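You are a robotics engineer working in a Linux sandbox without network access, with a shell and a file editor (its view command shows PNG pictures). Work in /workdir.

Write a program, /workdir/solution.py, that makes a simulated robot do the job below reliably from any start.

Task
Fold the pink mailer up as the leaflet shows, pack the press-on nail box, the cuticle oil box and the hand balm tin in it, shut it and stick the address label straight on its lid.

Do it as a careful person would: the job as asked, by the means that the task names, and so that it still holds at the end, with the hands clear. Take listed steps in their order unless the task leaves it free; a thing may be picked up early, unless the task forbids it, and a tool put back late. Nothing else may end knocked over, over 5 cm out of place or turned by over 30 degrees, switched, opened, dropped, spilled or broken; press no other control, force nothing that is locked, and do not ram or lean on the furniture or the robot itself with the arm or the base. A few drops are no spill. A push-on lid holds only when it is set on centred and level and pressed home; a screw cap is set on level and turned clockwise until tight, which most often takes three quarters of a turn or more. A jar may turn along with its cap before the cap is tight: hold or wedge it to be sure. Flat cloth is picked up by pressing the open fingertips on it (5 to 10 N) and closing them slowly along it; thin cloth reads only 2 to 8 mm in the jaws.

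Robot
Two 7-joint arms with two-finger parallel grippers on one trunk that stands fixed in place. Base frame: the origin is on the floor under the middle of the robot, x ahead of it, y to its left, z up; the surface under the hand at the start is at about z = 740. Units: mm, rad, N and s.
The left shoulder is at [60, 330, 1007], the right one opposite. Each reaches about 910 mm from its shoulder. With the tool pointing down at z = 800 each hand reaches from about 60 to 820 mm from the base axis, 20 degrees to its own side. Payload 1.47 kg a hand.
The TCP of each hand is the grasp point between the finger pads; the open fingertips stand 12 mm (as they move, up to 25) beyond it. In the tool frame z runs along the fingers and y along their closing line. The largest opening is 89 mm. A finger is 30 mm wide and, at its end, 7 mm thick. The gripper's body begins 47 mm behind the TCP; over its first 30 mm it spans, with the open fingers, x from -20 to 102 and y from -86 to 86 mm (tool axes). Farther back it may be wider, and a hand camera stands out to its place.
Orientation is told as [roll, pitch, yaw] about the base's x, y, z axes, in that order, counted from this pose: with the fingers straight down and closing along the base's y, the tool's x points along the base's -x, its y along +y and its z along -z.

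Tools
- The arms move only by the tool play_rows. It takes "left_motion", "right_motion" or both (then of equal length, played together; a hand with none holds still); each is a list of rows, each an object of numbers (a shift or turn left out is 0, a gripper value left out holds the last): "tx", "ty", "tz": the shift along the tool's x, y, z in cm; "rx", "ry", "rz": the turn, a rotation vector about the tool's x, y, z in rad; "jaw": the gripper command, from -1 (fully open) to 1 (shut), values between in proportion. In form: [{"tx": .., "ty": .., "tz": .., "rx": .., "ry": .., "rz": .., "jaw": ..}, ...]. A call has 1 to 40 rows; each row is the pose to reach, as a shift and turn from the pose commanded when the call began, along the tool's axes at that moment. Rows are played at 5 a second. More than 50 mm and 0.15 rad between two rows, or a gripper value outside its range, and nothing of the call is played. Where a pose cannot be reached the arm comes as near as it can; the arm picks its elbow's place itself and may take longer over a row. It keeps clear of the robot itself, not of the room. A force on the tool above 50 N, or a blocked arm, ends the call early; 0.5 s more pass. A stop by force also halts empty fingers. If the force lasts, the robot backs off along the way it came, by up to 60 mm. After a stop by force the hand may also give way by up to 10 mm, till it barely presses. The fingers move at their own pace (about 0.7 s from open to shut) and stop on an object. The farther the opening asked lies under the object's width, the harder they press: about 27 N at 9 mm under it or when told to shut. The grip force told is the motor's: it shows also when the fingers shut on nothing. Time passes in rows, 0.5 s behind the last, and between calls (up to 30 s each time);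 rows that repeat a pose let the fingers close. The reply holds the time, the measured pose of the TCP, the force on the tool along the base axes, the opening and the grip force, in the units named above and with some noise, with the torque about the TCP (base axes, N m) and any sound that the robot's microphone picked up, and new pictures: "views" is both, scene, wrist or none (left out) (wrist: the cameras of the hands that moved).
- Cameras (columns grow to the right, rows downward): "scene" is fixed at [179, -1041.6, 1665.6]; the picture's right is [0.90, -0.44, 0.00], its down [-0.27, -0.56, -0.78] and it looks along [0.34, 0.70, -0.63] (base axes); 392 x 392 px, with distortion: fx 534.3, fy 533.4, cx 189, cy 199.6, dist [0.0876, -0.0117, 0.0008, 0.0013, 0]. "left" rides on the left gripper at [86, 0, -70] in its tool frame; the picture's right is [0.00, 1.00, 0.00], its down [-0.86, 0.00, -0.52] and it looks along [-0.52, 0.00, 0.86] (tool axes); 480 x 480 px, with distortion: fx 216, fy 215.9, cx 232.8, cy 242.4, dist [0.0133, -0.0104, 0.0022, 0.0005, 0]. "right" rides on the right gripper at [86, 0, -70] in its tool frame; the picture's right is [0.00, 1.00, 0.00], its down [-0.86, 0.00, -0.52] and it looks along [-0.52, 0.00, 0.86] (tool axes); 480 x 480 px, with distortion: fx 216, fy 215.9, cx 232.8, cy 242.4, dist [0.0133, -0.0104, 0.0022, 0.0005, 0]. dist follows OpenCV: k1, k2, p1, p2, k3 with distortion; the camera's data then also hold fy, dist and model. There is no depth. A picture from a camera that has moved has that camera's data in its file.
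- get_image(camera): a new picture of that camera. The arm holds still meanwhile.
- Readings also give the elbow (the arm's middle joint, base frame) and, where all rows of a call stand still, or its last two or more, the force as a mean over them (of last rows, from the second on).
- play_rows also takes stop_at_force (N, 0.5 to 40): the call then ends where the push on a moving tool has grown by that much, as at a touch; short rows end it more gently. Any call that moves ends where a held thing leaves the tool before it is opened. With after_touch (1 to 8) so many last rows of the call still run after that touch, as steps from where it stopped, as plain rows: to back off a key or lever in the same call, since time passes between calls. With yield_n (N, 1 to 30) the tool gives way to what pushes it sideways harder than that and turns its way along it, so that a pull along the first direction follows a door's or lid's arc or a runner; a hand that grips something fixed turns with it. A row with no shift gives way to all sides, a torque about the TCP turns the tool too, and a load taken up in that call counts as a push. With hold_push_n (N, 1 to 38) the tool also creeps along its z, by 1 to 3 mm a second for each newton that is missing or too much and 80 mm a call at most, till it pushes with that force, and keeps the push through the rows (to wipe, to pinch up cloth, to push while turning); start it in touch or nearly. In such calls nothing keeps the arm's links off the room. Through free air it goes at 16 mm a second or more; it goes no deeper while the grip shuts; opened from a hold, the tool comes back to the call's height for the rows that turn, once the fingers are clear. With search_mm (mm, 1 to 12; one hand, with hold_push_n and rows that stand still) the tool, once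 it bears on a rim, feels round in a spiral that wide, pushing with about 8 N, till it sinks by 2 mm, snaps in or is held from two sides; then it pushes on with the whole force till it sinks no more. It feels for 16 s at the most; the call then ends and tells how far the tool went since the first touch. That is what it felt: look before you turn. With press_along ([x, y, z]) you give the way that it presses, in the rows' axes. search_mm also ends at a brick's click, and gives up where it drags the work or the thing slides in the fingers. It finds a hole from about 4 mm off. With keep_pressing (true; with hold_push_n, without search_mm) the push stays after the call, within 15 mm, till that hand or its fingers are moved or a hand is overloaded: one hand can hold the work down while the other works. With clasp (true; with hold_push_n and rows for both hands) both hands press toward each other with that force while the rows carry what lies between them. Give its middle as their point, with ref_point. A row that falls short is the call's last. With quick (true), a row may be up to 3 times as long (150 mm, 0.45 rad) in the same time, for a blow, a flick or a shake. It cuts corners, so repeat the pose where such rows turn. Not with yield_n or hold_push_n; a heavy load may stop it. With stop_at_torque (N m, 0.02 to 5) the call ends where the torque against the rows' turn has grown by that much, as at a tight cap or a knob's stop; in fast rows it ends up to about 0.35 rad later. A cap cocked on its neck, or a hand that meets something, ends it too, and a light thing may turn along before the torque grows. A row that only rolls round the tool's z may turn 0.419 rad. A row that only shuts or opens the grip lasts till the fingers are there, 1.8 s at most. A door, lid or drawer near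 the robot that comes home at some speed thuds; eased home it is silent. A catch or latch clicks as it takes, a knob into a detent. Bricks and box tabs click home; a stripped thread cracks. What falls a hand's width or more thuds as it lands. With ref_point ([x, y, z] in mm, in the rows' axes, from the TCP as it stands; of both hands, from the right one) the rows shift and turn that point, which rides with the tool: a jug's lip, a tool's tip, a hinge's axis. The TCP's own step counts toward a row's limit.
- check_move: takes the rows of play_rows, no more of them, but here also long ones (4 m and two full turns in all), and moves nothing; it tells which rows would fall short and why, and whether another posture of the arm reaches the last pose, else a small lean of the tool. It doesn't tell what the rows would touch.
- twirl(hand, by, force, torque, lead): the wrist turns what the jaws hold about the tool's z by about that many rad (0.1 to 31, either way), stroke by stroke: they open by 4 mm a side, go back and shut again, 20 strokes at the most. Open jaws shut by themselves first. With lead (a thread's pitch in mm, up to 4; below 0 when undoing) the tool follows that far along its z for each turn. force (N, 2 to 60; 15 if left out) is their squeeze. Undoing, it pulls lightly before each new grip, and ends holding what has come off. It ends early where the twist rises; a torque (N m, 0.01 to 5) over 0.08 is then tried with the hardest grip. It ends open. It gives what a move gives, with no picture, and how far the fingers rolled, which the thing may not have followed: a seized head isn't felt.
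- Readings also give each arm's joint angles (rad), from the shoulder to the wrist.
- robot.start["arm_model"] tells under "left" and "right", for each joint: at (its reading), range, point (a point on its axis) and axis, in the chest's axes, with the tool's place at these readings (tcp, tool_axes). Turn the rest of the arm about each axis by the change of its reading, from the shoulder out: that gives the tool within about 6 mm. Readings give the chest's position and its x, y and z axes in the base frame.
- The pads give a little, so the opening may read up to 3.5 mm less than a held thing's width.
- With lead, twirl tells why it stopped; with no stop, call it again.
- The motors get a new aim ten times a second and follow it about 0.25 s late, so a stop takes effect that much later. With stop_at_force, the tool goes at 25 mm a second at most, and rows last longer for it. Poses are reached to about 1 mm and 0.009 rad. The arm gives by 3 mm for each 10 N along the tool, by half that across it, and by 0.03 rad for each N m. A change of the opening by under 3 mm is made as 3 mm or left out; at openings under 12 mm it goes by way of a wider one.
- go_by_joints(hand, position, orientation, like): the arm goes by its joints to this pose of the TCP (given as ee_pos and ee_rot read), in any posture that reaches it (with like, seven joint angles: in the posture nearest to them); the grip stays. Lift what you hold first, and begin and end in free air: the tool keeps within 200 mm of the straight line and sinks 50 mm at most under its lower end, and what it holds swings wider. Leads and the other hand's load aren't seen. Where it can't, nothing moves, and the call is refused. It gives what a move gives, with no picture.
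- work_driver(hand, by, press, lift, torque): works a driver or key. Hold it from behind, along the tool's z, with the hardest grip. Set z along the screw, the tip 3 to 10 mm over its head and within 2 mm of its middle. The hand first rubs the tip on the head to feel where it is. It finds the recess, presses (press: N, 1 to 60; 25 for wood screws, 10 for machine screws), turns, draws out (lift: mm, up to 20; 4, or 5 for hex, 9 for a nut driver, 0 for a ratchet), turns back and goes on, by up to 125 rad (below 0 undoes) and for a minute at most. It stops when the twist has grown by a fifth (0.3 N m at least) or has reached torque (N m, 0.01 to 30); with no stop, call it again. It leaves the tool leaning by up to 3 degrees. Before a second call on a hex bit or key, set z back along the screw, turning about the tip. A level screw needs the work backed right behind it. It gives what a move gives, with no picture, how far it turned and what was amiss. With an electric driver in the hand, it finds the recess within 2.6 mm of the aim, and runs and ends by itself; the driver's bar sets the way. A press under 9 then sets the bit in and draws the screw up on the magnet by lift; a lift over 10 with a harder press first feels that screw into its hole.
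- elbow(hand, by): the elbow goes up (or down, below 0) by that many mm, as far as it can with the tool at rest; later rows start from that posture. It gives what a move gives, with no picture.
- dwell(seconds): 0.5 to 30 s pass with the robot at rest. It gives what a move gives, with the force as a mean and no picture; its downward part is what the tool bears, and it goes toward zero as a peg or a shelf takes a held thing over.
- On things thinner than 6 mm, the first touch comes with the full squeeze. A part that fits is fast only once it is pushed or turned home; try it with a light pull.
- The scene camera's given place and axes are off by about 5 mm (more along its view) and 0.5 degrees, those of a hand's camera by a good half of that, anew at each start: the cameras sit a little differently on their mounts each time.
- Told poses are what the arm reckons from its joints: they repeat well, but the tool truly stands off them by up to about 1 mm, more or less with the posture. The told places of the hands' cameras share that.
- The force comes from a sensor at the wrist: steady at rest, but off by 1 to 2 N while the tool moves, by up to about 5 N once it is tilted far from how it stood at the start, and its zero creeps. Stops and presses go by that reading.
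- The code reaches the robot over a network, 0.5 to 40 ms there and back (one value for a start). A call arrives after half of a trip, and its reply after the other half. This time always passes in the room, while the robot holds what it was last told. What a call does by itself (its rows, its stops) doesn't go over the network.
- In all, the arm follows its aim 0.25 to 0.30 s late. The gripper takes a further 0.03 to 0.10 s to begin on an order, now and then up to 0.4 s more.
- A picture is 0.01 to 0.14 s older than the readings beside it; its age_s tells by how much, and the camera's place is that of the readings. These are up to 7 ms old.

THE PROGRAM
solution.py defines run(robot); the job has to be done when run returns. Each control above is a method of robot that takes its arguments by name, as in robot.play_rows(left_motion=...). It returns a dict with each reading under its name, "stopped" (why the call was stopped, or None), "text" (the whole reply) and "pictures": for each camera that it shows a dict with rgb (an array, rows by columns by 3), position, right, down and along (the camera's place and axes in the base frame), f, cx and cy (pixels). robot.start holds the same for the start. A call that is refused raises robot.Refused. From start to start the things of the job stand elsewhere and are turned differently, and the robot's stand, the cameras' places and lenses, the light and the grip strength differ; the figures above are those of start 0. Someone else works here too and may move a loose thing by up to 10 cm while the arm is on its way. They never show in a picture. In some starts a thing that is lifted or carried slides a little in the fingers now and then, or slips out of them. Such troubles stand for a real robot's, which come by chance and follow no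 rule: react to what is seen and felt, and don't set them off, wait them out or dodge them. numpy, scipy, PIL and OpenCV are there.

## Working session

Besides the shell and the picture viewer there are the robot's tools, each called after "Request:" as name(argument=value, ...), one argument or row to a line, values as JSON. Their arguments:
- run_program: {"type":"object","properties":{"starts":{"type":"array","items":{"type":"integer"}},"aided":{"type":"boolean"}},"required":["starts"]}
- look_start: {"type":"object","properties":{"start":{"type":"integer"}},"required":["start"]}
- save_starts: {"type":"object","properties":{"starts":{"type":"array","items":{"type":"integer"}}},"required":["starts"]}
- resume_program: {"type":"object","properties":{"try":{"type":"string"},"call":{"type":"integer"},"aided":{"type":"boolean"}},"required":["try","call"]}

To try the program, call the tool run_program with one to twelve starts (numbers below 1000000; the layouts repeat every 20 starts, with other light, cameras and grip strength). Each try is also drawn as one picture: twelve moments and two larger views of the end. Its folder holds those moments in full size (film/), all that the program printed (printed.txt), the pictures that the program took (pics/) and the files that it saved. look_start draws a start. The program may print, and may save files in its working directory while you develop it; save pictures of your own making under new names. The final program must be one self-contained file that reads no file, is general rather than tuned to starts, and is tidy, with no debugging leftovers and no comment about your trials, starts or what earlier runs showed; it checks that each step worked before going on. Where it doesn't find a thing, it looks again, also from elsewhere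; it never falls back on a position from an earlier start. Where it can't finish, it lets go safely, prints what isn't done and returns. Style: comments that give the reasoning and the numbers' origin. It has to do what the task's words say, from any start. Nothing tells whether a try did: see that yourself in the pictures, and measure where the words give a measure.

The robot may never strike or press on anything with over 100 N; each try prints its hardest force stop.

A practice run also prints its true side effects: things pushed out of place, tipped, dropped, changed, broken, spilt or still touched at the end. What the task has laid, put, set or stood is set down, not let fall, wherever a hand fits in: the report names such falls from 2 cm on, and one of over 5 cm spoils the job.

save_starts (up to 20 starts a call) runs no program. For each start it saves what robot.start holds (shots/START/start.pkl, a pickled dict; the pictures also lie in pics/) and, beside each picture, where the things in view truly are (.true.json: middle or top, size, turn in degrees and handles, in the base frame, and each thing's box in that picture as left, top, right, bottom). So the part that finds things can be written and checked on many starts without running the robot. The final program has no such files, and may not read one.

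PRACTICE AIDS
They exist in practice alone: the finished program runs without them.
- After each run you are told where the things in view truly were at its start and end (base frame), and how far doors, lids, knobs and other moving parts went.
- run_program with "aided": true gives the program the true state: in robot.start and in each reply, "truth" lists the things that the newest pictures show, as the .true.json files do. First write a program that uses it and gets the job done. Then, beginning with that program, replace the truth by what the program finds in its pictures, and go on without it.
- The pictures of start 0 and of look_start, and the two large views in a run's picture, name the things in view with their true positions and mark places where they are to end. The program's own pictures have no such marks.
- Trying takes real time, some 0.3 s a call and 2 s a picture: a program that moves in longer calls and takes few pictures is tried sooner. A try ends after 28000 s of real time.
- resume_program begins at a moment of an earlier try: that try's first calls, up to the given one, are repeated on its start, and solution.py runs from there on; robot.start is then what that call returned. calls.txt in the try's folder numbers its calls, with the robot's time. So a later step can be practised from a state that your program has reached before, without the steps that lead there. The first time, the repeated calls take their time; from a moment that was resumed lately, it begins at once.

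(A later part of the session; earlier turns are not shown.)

Request:
resume_program(
  try="032_start0",
  call=98,
  aided=true,
)

```text
start 0: the program ran to its end; ended at 268 s after 28 calls; force stops 0; side effects: none; picture: runs/033_start0/film.png
truly, at the start (base frame, mm): pink mailer middle [543.0, -113.0, 741.0], turned -74.0 degrees; press-on nail box middle [511.0, 213.0, 748.0], turned -100.0 degrees; pink mailer inside top [546.0, -112.0, 743.0], turned -74.0 degrees; cuticle oil box middle [623.0, 210.0, 750.0], turned 48.0 degrees; hand balm tin middle [696.0, 126.0, 749.0], turned -86.0 degrees; address label middle [532.0, -436.0, 815.0], turned -99.0 degrees; pink mailer right outer wall middle [579.0, -236.0, 741.0], turned to -0.0 degrees (shut 90.0, open 0.0); pink mailer right front ear middle [493.0, -254.0, 741.0], turned to -0.0 degrees (shut 90.0, open 0.0); pink mailer right wall top middle [588.0, -267.0, 741.0], turned to 0.0 degrees (shut 90.0, open 0.0); pink mailer right inner wall middle [597.0, -298.0, 741.0], turned to 0.0 degrees (shut 90.0, open 0.0); pink mailer right back ear middle [660.0, -205.0, 741.0], turned to 0.0 degrees (shut 90.0, open 0.0); pink mailer front wall middle [458.0, -138.0, 741.0], turned to 0.0 degrees (shut 90.0, open 0.0); label feeder middle [583.0, -443.0, 777.0], turned -99.0 degrees; pink mailer back wall middle [628.0, -88.0, 741.0], turned to -0.0 degrees (shut 90.0, open 0.0); pink mailer left inner wall middle [488.0, 72.0, 741.0], turned to 0.0 degrees (shut 90.0, open 0.0); pink mailer left wall top middle [497.0, 41.0, 741.0], turned to 0.0 degrees (shut 90.0, open 0.0)
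truly, at the end (base frame, mm): pink mailer middle [451.0, 13.0, 741.0], turned -90.0 degrees; press-on nail box middle [511.0, 213.0, 748.0], turned -100.0 degrees; pink mailer inside top [455.0, 13.0, 743.0], turned -90.0 degrees; cuticle oil box middle [623.0, 210.0, 750.0], turned 48.0 degrees; hand balm tin middle [696.0, 126.0, 749.0], turned -86.0 degrees; address label middle [532.0, -436.0, 815.0], turned -99.0 degrees; pink mailer right lid wing middle [513.0, -96.0, 859.0], turned to 0.4 degrees (shut 90.0, open 0.0); pink mailer left lid wing middle [514.0, 122.0, 859.0], turned to -1.4 degrees (shut 90.0, open 0.0); pink mailer right wall top middle [451.0, -82.0, 801.0], turned to 81.0 degrees (shut 90.0, open 0.0); pink mailer left wall top middle [452.0, 108.0, 801.0], turned to 86.2 degrees (shut 90.0, open 0.0); pink mailer right inner wall middle [451.0, -78.0, 773.0], turned to 98.2 degrees (shut 90.0, open 0.0); pink mailer right outer wall middle [451.0, -85.0, 771.0], turned to 89.6 degrees (shut 90.0, open 0.0); pink mailer right front ear middle [418.0, -82.0, 770.0], turned to 89.5 degrees (shut 90.0, open 0.0); pink mailer lid middle [514.0, 13.0, 858.0], turned to -1.2 degrees (shut 90.0, open 0.0); pink mailer tuck flap middle [517.0, 13.0, 941.0], turned to 0.1 degrees (shut 90.0, open 0.0); pink mailer left inner wall middle [452.0, 105.0, 772.0], turned to 93.1 degrees (shut 90.0, open 0.0)
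truly, parts that move: pink mailer right outer wall turns from 90 (shut) to 0 (open) degrees: -0 at the start, -0 to 90.4 on the way, 89.6 at the end; pink mailer right front ear turns from 90 (shut) to 0 (open) degrees: -0 at the start, -0 to 91.2 on the way, 89.5 at the end; pink mailer right wall top turns from 90 (shut) to 0 (open) degrees: 0 at the start, 0 to 99.4 on the way, 81 at the end; pink mailer right inner wall turns from 90 (shut) to 0 (open) degrees: 0 at the start, 0 to 99.5 on the way, 98.2 at the end; pink mailer right back ear turns from 90 (shut) to 0 (open) degrees: 0 at the start, 0 to 91.2 on the way, 89.5 at the end; pink mailer front wall turns from 90 (shut) to 0 (open) degrees: 0 at the start, 0 to 89.9 on the way, 86.6 at the end; pink mailer back wall turns from 90 (shut) to 0 (open) degrees: -0 at the start, -0 to 88.9 on the way, 88.6 at the end; pink mailer left inner wall turns from 90 (shut) to 0 (open) degrees: 0 at the start, 0 to 99.4 on the way, 93.1 at the end
grip (441 -97 742 -90 0) LBE=90 LFE=90 LIW=94 LOW=90 LWT=86 RBE=90 RFE=90 F [0 0 0] [0 0 0] w 9.6 2.9
right off (441 -97 742 -90 0) FW=87 LBE=90 LFE=90 LIW=94 LOW=90 LWT=86 RBE=85 RFE=84 F [0 0 0] [0 0 0] w 9.6 30.1
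shifted (451 13 742 -90 1) BW=89 FW=87 LBE=90 LFE=90 LIW=94 LOW=90 LWT=86 F [0 0 0] [0 0 0] w 9.6 30.1
tilted (452 14 752 -90 5) FW=87 LBE=90 LFE=90 LIW=94 LOW=90 LWT=86 F [ 0  0 -1] [0 0 0] w 9.6 0.0
under (451 13 743 -90 1) FW=87 LBE=90 LFE=90 LIW=94 LOW=90 LWT=86 RIW=5 ROW=11 RWT=6 F [0 1 0] [ 1 -1  0] w 9.6 0.0
rolled (452 13 742 -90 0) LBE=90 LFE=90 LIW=94 LOW=90 LWT=86 RBE=90 RFE=90 RIW=57 ROW=90 RWT=99 F [ 0 -1  0] [0 1 2] w 9.6 28.8
pinch (452 13 742 -90 0) LBE=90 LFE=90 LIW=94 LOW=90 LWT=86 RBE=89 RFE=89 RIW=80 ROW=89 RWT=86 F [ 1  0 -3] [-1 -1  8] w 9.6 21.1
open (451 13 742 -90 0) LBE=90 LFE=90 LIW=94 LOW=90 LWT=86 RBE=90 RFE=90 RIW=99 ROW=90 RWT=80 F [0 0 0] [0 0 0] w 9.6 36.5
   ! heard: click, click
pinch (451 13 742 -90 0) LBE=90 LFE=90 LIW=94 LOW=90 LWT=86 RBE=90 RFE=90 RIW=100 ROW=90 RWT=81 F [0 1 0] [ 0 -1  0] w 9.6 9.1
open (451 13 742 -90 0) LBE=90 LFE=90 LIW=94 LOW=90 LWT=86 RBE=90 RFE=90 RIW=98 ROW=90 RWT=81 F [0 0 0] [0 0 0] w 9.6 36.5
free (451 13 741 -90 0) LIW=93 LWT=86 RFE=90 RIW=98 ROW=90 RWT=81 F [0 0 0] [0 0 0] w 30.4 36.5
```

```bash
cd /workdir; ls; cat lib0.py
```

```text
cam.py
dev.py
edges.json
edges.py
geo.py
kin.py
lib0.py
m_exp.py
m_exp_full.py
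m_fw.py
m_survey.py
mont.py
pics
pr.sh
runs
shots
side2d.py
solution.py
start0
truth.py
v
import numpy as np, cv2, json, pickle, re
from scipy.spatial.transform import Rotation as Rot
np.set_printoptions(precision=1, suppress=True, linewidth=160)
R0 = np.diag([-1.0, 1.0, -1.0])
def rot(axis, deg):
    a = np.array(axis, float); return Rot.from_rotvec(a / np.linalg.norm(a) * np.radians(deg)).as_matrix()
def rpy2R(r): return Rot.from_euler('xyz', r).as_matrix() @ R0
def R2rpy(R): return Rot.from_matrix(R @ R0.T).as_euler('xyz')
def jaw_of(w): return float(np.clip(1 - 2 * w / 89.0, -1, 1))
class Bot:
    def __init__(s, robot):
        s.r = robot; s.last = robot.start
        s.cmd = {h: s.meas(h) for h in ('left', 'right')}
    def meas(s, h): return np.array(s.last[h + '_ee_pos'], float), rpy2R(s.last[h + '_ee_rot'])
    def force(s, h): return np.array(s.last[h + '_force'], float)
    def play(s, paths, **kw):
        """paths: hand -> list of (p, R, width or None), one per row"""
        paths = s.split(paths)
        n = len(next(iter(paths.values())))
        for i in range(0, n, 40):
            args = {}
            for h, path in paths.items():
                p0, Q0 = s.cmd[h]; rows = []
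                for p, Q, w in path[i:i + 40]:
                    t = Q0.T @ (p - p0) / 10; rv = Rot.from_matrix(Q0.T @ Q).as_rotvec()
                    row = dict(zip(('tx', 'ty', 'tz', 'rx', 'ry', 'rz'), map(float, np.r_[t, rv])))
                    if w is not None: row['jaw'] = jaw_of(w)
                    rows.append(row)
                args[h + '_motion'] = rows
            k = dict(kw)
            if i + 40 < n: k.pop('views', None)
            q0 = {h: s.last[h + '_joint angles'] for h in paths}
            s.last = s.r.play_rows(**args, **k)
            with open('paths.pkl', 'ab') as f: pickle.dump({h: (q0[h], s.cmd[h], paths[h][i:i + 40], s.last[h + '_joint angles'], bool(s.last['stopped'])) for h in paths}, f)
            for h, path in paths.items():
                s.cmd[h] = s.meas(h) if s.last['stopped'] or 'short by' in s.last['text'] else path[i:i + 40][-1][:2]
            for h in ('left', 'right'):
                if np.linalg.norm(s.force(h)) < 3 and np.linalg.norm(s.meas(h)[0] - s.cmd[h][0]) > 2.5: s.cmd[h] = s.meas(h)
            with open('log.txt', 'a') as f:
                f.write('t=%.1f %s rows=%d %s\n' % (s.last['time'], list(paths), len(rows), [l for l in s.last['text'].split('\n') if not l.startswith(('time', 'left_', 'right_', 'chest'))]))
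                for h in ('left', 'right'):
                    p, Q = s.meas(h); pc, Qc = s.cmd[h]
                    f.write('    %s p %s err %s rerr %s F %s q %s\n' % (h, p, p - pc, np.degrees(Rot.from_matrix(Q @ Qc.T).as_rotvec()), s.force(h), np.degrees(s.last[h + '_joint angles']).round(0)))
            if short(s.last) and 'changed by as much as was asked' not in short(s.last) and 'held thing left' not in short(s.last): print('   !', short(s.last))
            if s.last['stopped'] and 'held thing left' in s.last['stopped'] and not kw.get('strict'):
                k = int(re.search(r'stopped in row (\d+)', s.last['text']).group(1))
                return s.play({h: p[i + k - 1:] for h, p in paths.items()}, **kw)
            if s.last['stopped']: break
        return s.last
    def split(s, paths):
        out = {h: [] for h in paths}; prev = {h: s.cmd[h] for h in paths}
        for i in range(len(next(iter(paths.values())))):
            rv = {h: Rot.from_matrix(prev[h][1].T @ paths[h][i][1]).as_rotvec() for h in paths}
            n = max(max(1, int(np.ceil(max(np.linalg.norm(paths[h][i][0] - prev[h][0]) / 48, np.linalg.norm(rv[h]) / 0.145)))) for h in paths)
            for h in paths:
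                p, Q, w = paths[h][i]; p0, Q0 = prev[h][:2]
                out[h] += [(p0 + (p - p0) * (k + 1) / n, Q0 @ Rot.from_rotvec(rv[h] * (k + 1) / n).as_matrix(), w) for k in range(n)]
                prev[h] = paths[h][i]
        return out
    def go(s, left=None, right=None, step=40, turn=0.13, n=1, **kw):
        goals = {h: g for h, g in (('left', left), ('right', right)) if g is not None}
        for h, g in goals.items():
            p0, Q0 = s.cmd[h]
            Q = Q0 if g[1] is None else g[1]
            n = max(n, int(np.ceil(np.linalg.norm(np.array(g[0]) - p0) / step)), int(np.ceil(Rot.from_matrix(Q0.T @ Q).magnitude() / turn)))
        paths = {}
        for h, g in goals.items():
            p0, Q0 = s.cmd[h]; Q = Q0 if g[1] is None else g[1]
            rv = Rot.from_matrix(Q0.T @ Q).as_rotvec()
            w = g[2] if len(g) > 2 else None
            paths[h] = [(p0 + (np.array(g[0], float) - p0) * (i + 1) / n, Q0 @ Rot.from_rotvec(rv * (i + 1) / n).as_matrix(), w) for i in range(n)]
        return s.play(paths, **kw)
    def press(s, h, n, d=(0, 0, -1), rows=6, keep=True):
        p, Q = s.cmd[h]
        s.last = s.r.play_rows(**{h + '_motion': [{}] * rows}, hold_push_n=n, press_along=list(map(float, Q.T @ np.array(d, float))), keep_pressing=keep)
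        if short(s.last): print('   !', short(s.last))
        s.cmd[h] = s.meas(h)
    def rep(s, tag='', hands=('left', 'right')):
        for h in hands:
            p, Q = s.meas(h); pc, Qc = s.cmd[h]
            print(tag, h, 't=%.1f' % s.last['time'], 'p', p, 'err', p - pc, 'rerr', np.degrees(Rot.from_matrix(Q @ Qc.T).as_rotvec()), 'F', s.force(h), 'w', s.last[h + '_grip_width'], 'q', np.degrees(s.last[h + '_joint angles']).round(0))
X, Y, Z = np.eye(3)
def tipz(w): return 25.0 - 58.8 + np.sqrt(58.8 ** 2 - (w / 2 - 8) ** 2)
def short(r):
    ls = [l for l in r['text'].split('\n') if not l.startswith(('time', 'left_', 'right_', 'chest', 'left joints allow', 'right joints allow', 'stops so far'))]
    return ' | '.join(l[:170] for l in ls)
def angles(r):
    return ' '.join('%s=%.0f' % (''.join(w[0] for w in t['name'].split()[2:]).upper(), t['now']) for t in sorted(r.get('truth', []), key=lambda t: t['name']) if 'now' in t)
PIV = {'right outer wall': (98.2, 0), 'left outer wall': (-98.2, 0), 'front wall': (0, -59), 'back wall': (0, 59)}
def truth_frame(r):
    d = {t['name']: t for t in r['truth']}
    m = d['pink mailer']; a = np.radians(m['yaw']); c = np.array(m['centre'][:2] + [740.0])
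    return c, rot(Z, m['yaw'])
def unit(a): a = np.array(a, float); return a / np.linalg.norm(a)
def aim(z, x):
    z = unit(z); x = unit(np.array(x, float) - z * (z @ np.array(x, float))); return np.c_[x, np.cross(z, x), z]
def swing_twist(h, Q):
    z = Q[:, 2]; ax = np.cross(-Z, z); s = np.linalg.norm(ax)
    sw = ax / s * np.arctan2(s, -z[2]) if s > 1e-9 else np.zeros(3)
    T = Rot.from_rotvec(-sw).as_matrix() @ Q @ R0.T; yaw = np.degrees(np.arctan2(T[1, 0], T[0, 0]))
    lo = -25 if h == 'left' else -300
    return sw, (yaw - lo) % 360 + lo
def T(tip, Q, w, off=(0, 0)):
    return np.array(tip, float) - Q @ np.array([off[0], off[1], tipz(w)]), Q, w
def fly(b, step=45, **goals):
    kw = {k: goals.pop(k) for k in list(goals) if k not in ('left', 'right')}
    st = {}; n = 1
    for h, g in goals.items():
        p0, Q0 = b.cmd[h]; s0, y0 = swing_twist(h, Q0); s1, y1 = swing_twist(h, g[1]); st[h] = p0, s0, y0, s1, y1
        n = max(n, int(np.ceil(np.linalg.norm(g[0] - p0) / step)), int(np.ceil(np.hypot(np.linalg.norm(s1 - s0), np.radians(y1 - y0)) / 0.135)))
    paths = {}
    for h, g in goals.items():
        p0, s0, y0, s1, y1 = st[h]
        paths[h] = [(p0 + (g[0] - p0) * t, Rot.from_rotvec(s0 + (s1 - s0) * t).as_matrix() @ rot(Z, y0 + (y1 - y0) * t) @ R0, g[2]) for t in np.arange(1, n + 1) / n]
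    return b.play(paths, **kw)
def up(g, d): return (g[0] + (Z * d if np.isscalar(d) else d),) + tuple(g[1:])
def back(g, d): return (g[0] - g[1][:, 2] * d,) + tuple(g[1:])
def wide(g, w): return (g[0], g[1], w)
class Fr:
    def __init__(s, c, M): s.c, s.M = np.array(c, float), M
    def __call__(s, g): return (s.c + s.M @ g[0], s.M @ g[1], g[2])
    def pt(s, *p): return s.c + s.M @ np.array(p, float)
def state(b, tag=''):
    r = b.last; d = {t['name']: t for t in r['truth']}; m = d.get('pink mailer')
    print(tag, m and '(%d %d %d %d %d)' % (*m['centre'], m['yaw'], m['tilt']), ' '.join(a for a in angles(r).split() if abs(int(a.split('=')[1])) > 1), 'F', b.force('left').round().astype(int), b.force('right').round().astype(int), 'w', r['left_grip_width'], r['right_grip_width'])
def chk(b, h, poses):
    p0, Q0 = b.cmd[h]; rows = []
    for p, Q, w in poses:
        rows.append(dict(zip(('tx', 'ty', 'tz', 'rx', 'ry', 'rz'), map(float, np.r_[Q0.T @ (p - p0) / 10, Rot.from_matrix(Q0.T @ Q).as_rotvec()]))))
    return b.r.check_move(**{h + '_motion': rows})
```

```bash
cd /workdir; cat m_fw.py; echo ------; cat m_exp.py; echo -----; tail -5 runs/033_start0/calls.txt; cat pr.sh; cat mont.py
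```

```text
def fwgrip(th, u=-40, r=29, roll=0, w=0, side=-1):
    d = np.array([0, -np.cos(np.radians(th)), np.sin(np.radians(th))])
    Q = aim(-(d * np.cos(np.radians(roll)) + side * X * np.sin(np.radians(roll))), side * X)
    return (np.array([u, -59, 1.3]) + d * r - Q[:, 2] * 24.4, Q, w)
def cs(a): return np.cos(np.radians(a)), np.sin(np.radians(a))
def lerp_rows(keys, n):
    keys = np.array(keys, float); out = [keys[0]]
    for a, b in zip(keys, keys[1:]): out += [a + (b - a) * (i + 1) / n for i in range(n)]
    return out
def earpose(e, s, f, w=26, r=34, lean=0):
    c, sn = cs(e); h = 1.3 + max(15 * abs(sn) + 6 * abs(c), 8 * abs(sn) + 12.6 * abs(c))
    return T([s * (94.8 + r * c + h * sn), f * (59 - r * sn + h * c), w], aim(-Z, s * X), 0)
ROLL = [(206, 9.5, 45, 0), (182, 54, 45, 0), (144, 81, 45, 0), (114.6, 81, 52, 25), (94, 68.5, 52, 46), (81.7, 54, 35, 47), (80.4, 40.3, 20, 41), (85.5, 27.8, 8, 28), (90.7, 21.8, 3, 18), (94.8, 18.4, 0, 6)]
def sidepose(k, s, v=-20):
    u, w, lam, op = k
    return T([s * u, v, w], aim([-s * cs(lam)[1], 0, -cs(lam)[0]], -Y), op)
def prep(b):
    E = 381
    F = Fr(*truth_frame(b.last))
    Q = aim(-Z, -Y)
    fly(b, left=(np.array([430, 250, 950.]), rot(Z, 270) @ R0, 89), right=up(F(T([0, 30, 3], Q, 70)), 60))
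    b.go(right=F(T([0, 30, 5], Q, 70)))
    b.press('right', 15, keep=False)
    p, Qr = b.cmd['right']; tgt = np.array([E + 70 + 30, F.c[1], p[2]])
    b.go(right=(tgt, rot(Z, -7) @ R0), step=8, hold_push_n=15); b.cmd['right'] = b.meas('right')
    g = up(b.cmd['right'], 30)
    b.go(right=g); b.go(right=g, views='scene')
    return Fr(*truth_frame(b.last))
def fwfork(th, lean, w, side, u=40, roll=25, depth=28):
    """edge of FW (at angle th) lies on the lower pad, depth behind the tip; tool at angle lean"""
    Q = fwgrip(lean, roll=roll, side=side)[1]; c, s = cs(th); cl, sl = cs(lean)
    edge = np.array([side * u, -59 - 58.6 * c, 1.3 + 58.6 * s]); d = np.array([0, -cl, sl]); n = np.array([0, sl, cl])
    tip = edge - d * depth + n * max(0, w / 2 - 1.3)
    return tip - Q[:, 2] * tipz(w), Q, w
def moved(g, F, D):
    """pose g (base frame) carried by the rigid motion D=(R, pivot, shift) given in frame F"""
    R, piv, sh = D; Rw = F.M @ R @ F.M.T; c = F.pt(*piv)
    return c + Rw @ (g[0] - c) + F.M @ np.array(sh, float), Rw @ g[1], 0
def about(g, axis, pt, deg):
    R = rot(axis, deg); pt = np.array(pt, float); return pt + R @ (g[0] - pt), R @ g[1], g[2]
def drag(b, h, xc, yc):
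    for k in range(2):
        F = Fr(*truth_frame(b.last)); yaw = np.degrees(np.arctan2(F.M[1, 0], F.M[0, 0]))
        if np.hypot(F.c[0] - xc, F.c[1] - yc) < 8 and abs(yaw + 90) < 4: break
        g = F(T([0, 30, 5], aim(-Z, X if h == 'right' else -X), 70))
        fly(b, **{h: up(g, 40)}); b.go(**{h: g}); b.press(h, 15, keep=False)
        p, Q = b.cmd[h]; R = rot(Z, (-90 - yaw) * 1.3); tgt = np.array([xc, yc, 740]) + R @ (p - F.c); tgt = p + (tgt - p) * 1.07; tgt[2] = p[2]
        b.go(**{h: (tgt, R @ Q)}, step=8, hold_push_n=15); b.cmd[h] = b.meas(h)
        g = up(b.cmd[h], 30)
        b.go(**{h: g}); b.go(**{h: g}, views='scene'); state(b, 'dragged')
    return Fr(*truth_frame(b.last))
TIPPTS = np.array([[x, y, z] for x, y, z in ((15, 6, 0), (8, 12.6, -7.5)) for x in (x, -x) for y in (y, -y)])
def earp(e, s, f, wall, lean, r=34, h=22, fwd=0):
    """shut fingers against the outer face of the ear (angle e) of the wall f (angle wall)"""
    cw, sw = cs(wall); d = np.array([0, f * cw, sw]); n = np.array([0, -f * sw, cw]); c, sn = cs(e)
    t = s * X * c + n * sn; m = s * X * sn - n * c
    Q = aim(-unit(Z + s * X * np.tan(np.radians(lean)) - Y * np.tan(np.radians(fwd))), -Y)
    p = np.array([s * 94.8, f * 59, 1.3]) + d * h + t * r + m * (1.3 + (-(TIPPTS @ Q.T) @ m).max())
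    return T(p, Q, 0)
def mv(g, F, axis, pt, deg):
    return about(g, F.M @ np.array(axis, float), F.pt(*pt), deg)
def ears(b, s, B, F, bw):
    EF = lambda e: F(earp(e, s, -1, 90, 15))
    EB = lambda e: F(earp(e, s, 1, bw, np.interp(e, [45, 100], [40, 15]), r=np.interp(e, [0, 60], [42, 34]), h=np.interp(e, [0, 60], [22, 18]), fwd=np.interp(e, [45, 100], [0, 10 + max(0, bw - 65)])))
    fly(b, **{B: up(EF(-20), 70)}); b.go(**{B: EF(-20)})
    b.play({B: [EF(e) for e in list(range(-10, 171, 12)) + [170] + list(range(150, 69, -20))]}); b.go(**{B: up(b.cmd[B], 60)}, views='scene'); state(b, 'front ear')
    g = up(EB(-15), F.M @ np.array([s * 32, 0, 25]))
    b.go(**{B: up(g, F.M @ np.array([0, -60, 30]))}); b.go(**{B: g}); b.go(**{B: EB(-15)}, views='scene'); state(b, 'behind')
    b.play({B: [EB(e) for e in list(range(-10, 171, 12)) + [170]]}, views='both'); state(b, 'back ear over')
    b.play({B: [EB(e) for e in list(range(150, 69, -20))]}); b.go(**{B: up(b.cmd[B], F.M @ np.array([s * 30, -30, 60]))}, views='both'); state(b, 'back ear')
def k2(b, s, B, F):
    Q = aim(rot(X, 2) @ np.array([-s * 0.15, 0, -1]), s * X)
    K = lambda v, w: F(T([s * 96, v, w], Q, 60))
    fly(b, **{B: K(28, 90)}); b.go(**{B: K(28, 66)}); b.press(B, 5, keep=False); state(b, 'k2 touch')
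    p, Qm = b.cmd[B]
    b.go(**{B: (p + F.M @ np.array([0, -30, -6]), Qm)}, n=12, hold_push_n=6, views='both'); state(b, 'k2 dragged'); b.cmd[B] = b.meas(B)
    b.press(B, 14); state(b, 'k2 pressed'); print(F.M.T @ (b.meas(B)[0] + b.meas(B)[1][:, 2] * tipz(60) - F.c))
def k1(b, s, A, F):
    Q = aim([0, 0.12, -1], -Y)
    fly(b, **{A: F(T([s * 97, 0, 90], Q, 30))}); b.go(**{A: F(T([s * 97, 0, 9], Q, 30))})
    b.go(**{A: F(T([s * 94.8, 0, 9], Q, 0))}, n=6, views='both'); state(b, 'k1')
def roll(b, s, B, A, F, v=-15):
    g0 = b.cmd[A] + (0,)
    P = lambda k: F(sidepose(k, s, v))
    fly(b, **{B: P((262, 90, 45, 0))})
    b.go(**{B: P((262, 60, 45, 0)), A: mv(g0, F, -s * Y, (-s * 98, 0, 0), 5.5)})
    b.go(**{B: P((226, 9.5, 45, 0))}, views='scene'); state(b, 'tilted')
    b.go(**{B: P(ROLL[0])}); b.go(**{A: g0}); state(b, 'under')
    keys = ROLL[:7] + [(84, 33, 10, 31), (85, 24, 4, 29), (86, 16, 0, 30)]
    for k0, k1 in zip(keys, keys[1:]):
        b.play({B: [P(k) for k in lerp_rows([k0, k1], 4)[1:]]})
    state(b, 'rolled')
    for u in (89.8, 94.8):
        b.play({B: [P((u, 14, 0, 0))] * 8}, views='wrist'); state(b, 'pinch')
        b.play({B: [P((u, 14, 0, 36))] * 4}, views='wrist'); state(b, 'open')
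def thing(b, name):
    t = {t['name']: t for t in b.r.start['truth']}; t.update({t['name']: t for t in b.last['truth']}); return t[name]
------
def run(robot):
    b = Bot(robot)
    F = Fr(*truth_frame(b.last))
    P = lambda k: F(sidepose(k, -1, -15))
    b.go(left=P((94.8, 100, 0, 30))); b.go(left=P((94.8, 20, 0, 30))); b.go(left=P((94.8, 20, 0, 0)), n=5); state(b, 'grip')
    b.go(right=b.cmd['right'] + (30,), n=4); b.go(right=up(b.cmd['right'], 85)); state(b, 'right off')
    b.go(left=up(b.cmd['left'], np.array([10, 110, 1])) + (0,), step=20); b.go(left=up(b.cmd['left'], -1) + (0,), views='scene'); state(b, 'shifted')
    F = Fr(*truth_frame(b.last))
    roll(b, 1, 'right', 'left', F)
    b.go(left=b.cmd['left'] + (30,), n=4); b.go(left=up(b.cmd['left'], 120), right=up(b.cmd['right'], 120), views='both'); state(b, 'free')
-----
122 260.8 s play_rows
123 263.0 s play_rows
124 264.7 s play_rows
125 266.3 s play_rows
126 267.6 s play_rows
#!/bin/bash
d=$(ls -d /workdir/runs/${1:-}* | tail -1); cut -c1-${3:-260} $d/printed.txt | sed -n "${2:-1,200}p"
import sys,glob,cv2,numpy as np,os
# mont.py run cam size idx...   (idx: picture numbers, or 'last:N')
run=sorted(glob.glob('/workdir/runs/%s*'%sys.argv[1]))[-1] if sys.argv[1]!='-' else sorted(glob.glob('/workdir/runs/*'))[-1]
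cams=sys.argv[2].split(','); S=int(sys.argv[3])
fs=sorted(f for f in glob.glob(run+'/pics/*.png') if any(f.endswith(c+'.png') for c in cams))
a=sys.argv[4:]
if a and a[0].startswith('last'): fs=fs[-int(a[0][5:]):]
elif a: fs=[f for f in fs if int(os.path.basename(f)[:3]) in map(int,a)]
ims=[cv2.resize(cv2.imread(f),(S,S),interpolation=cv2.INTER_AREA if S<400 else cv2.INTER_CUBIC) for f in fs]
for im,f in zip(ims,fs): cv2.putText(im,os.path.basename(f)[:-4],(5,15),0,0.5,(0,255,255),1)
n=min(len(ims),max(1,1280//S))
while len(ims)%n: ims.append(ims[0]*0)
cv2.imwrite('/workdir/v/a.png',np.vstack([np.hstack(ims[i:i+n]) for i in range(0,len(ims),n)])); print(run,[os.path.basename(f) for f in fs])
```

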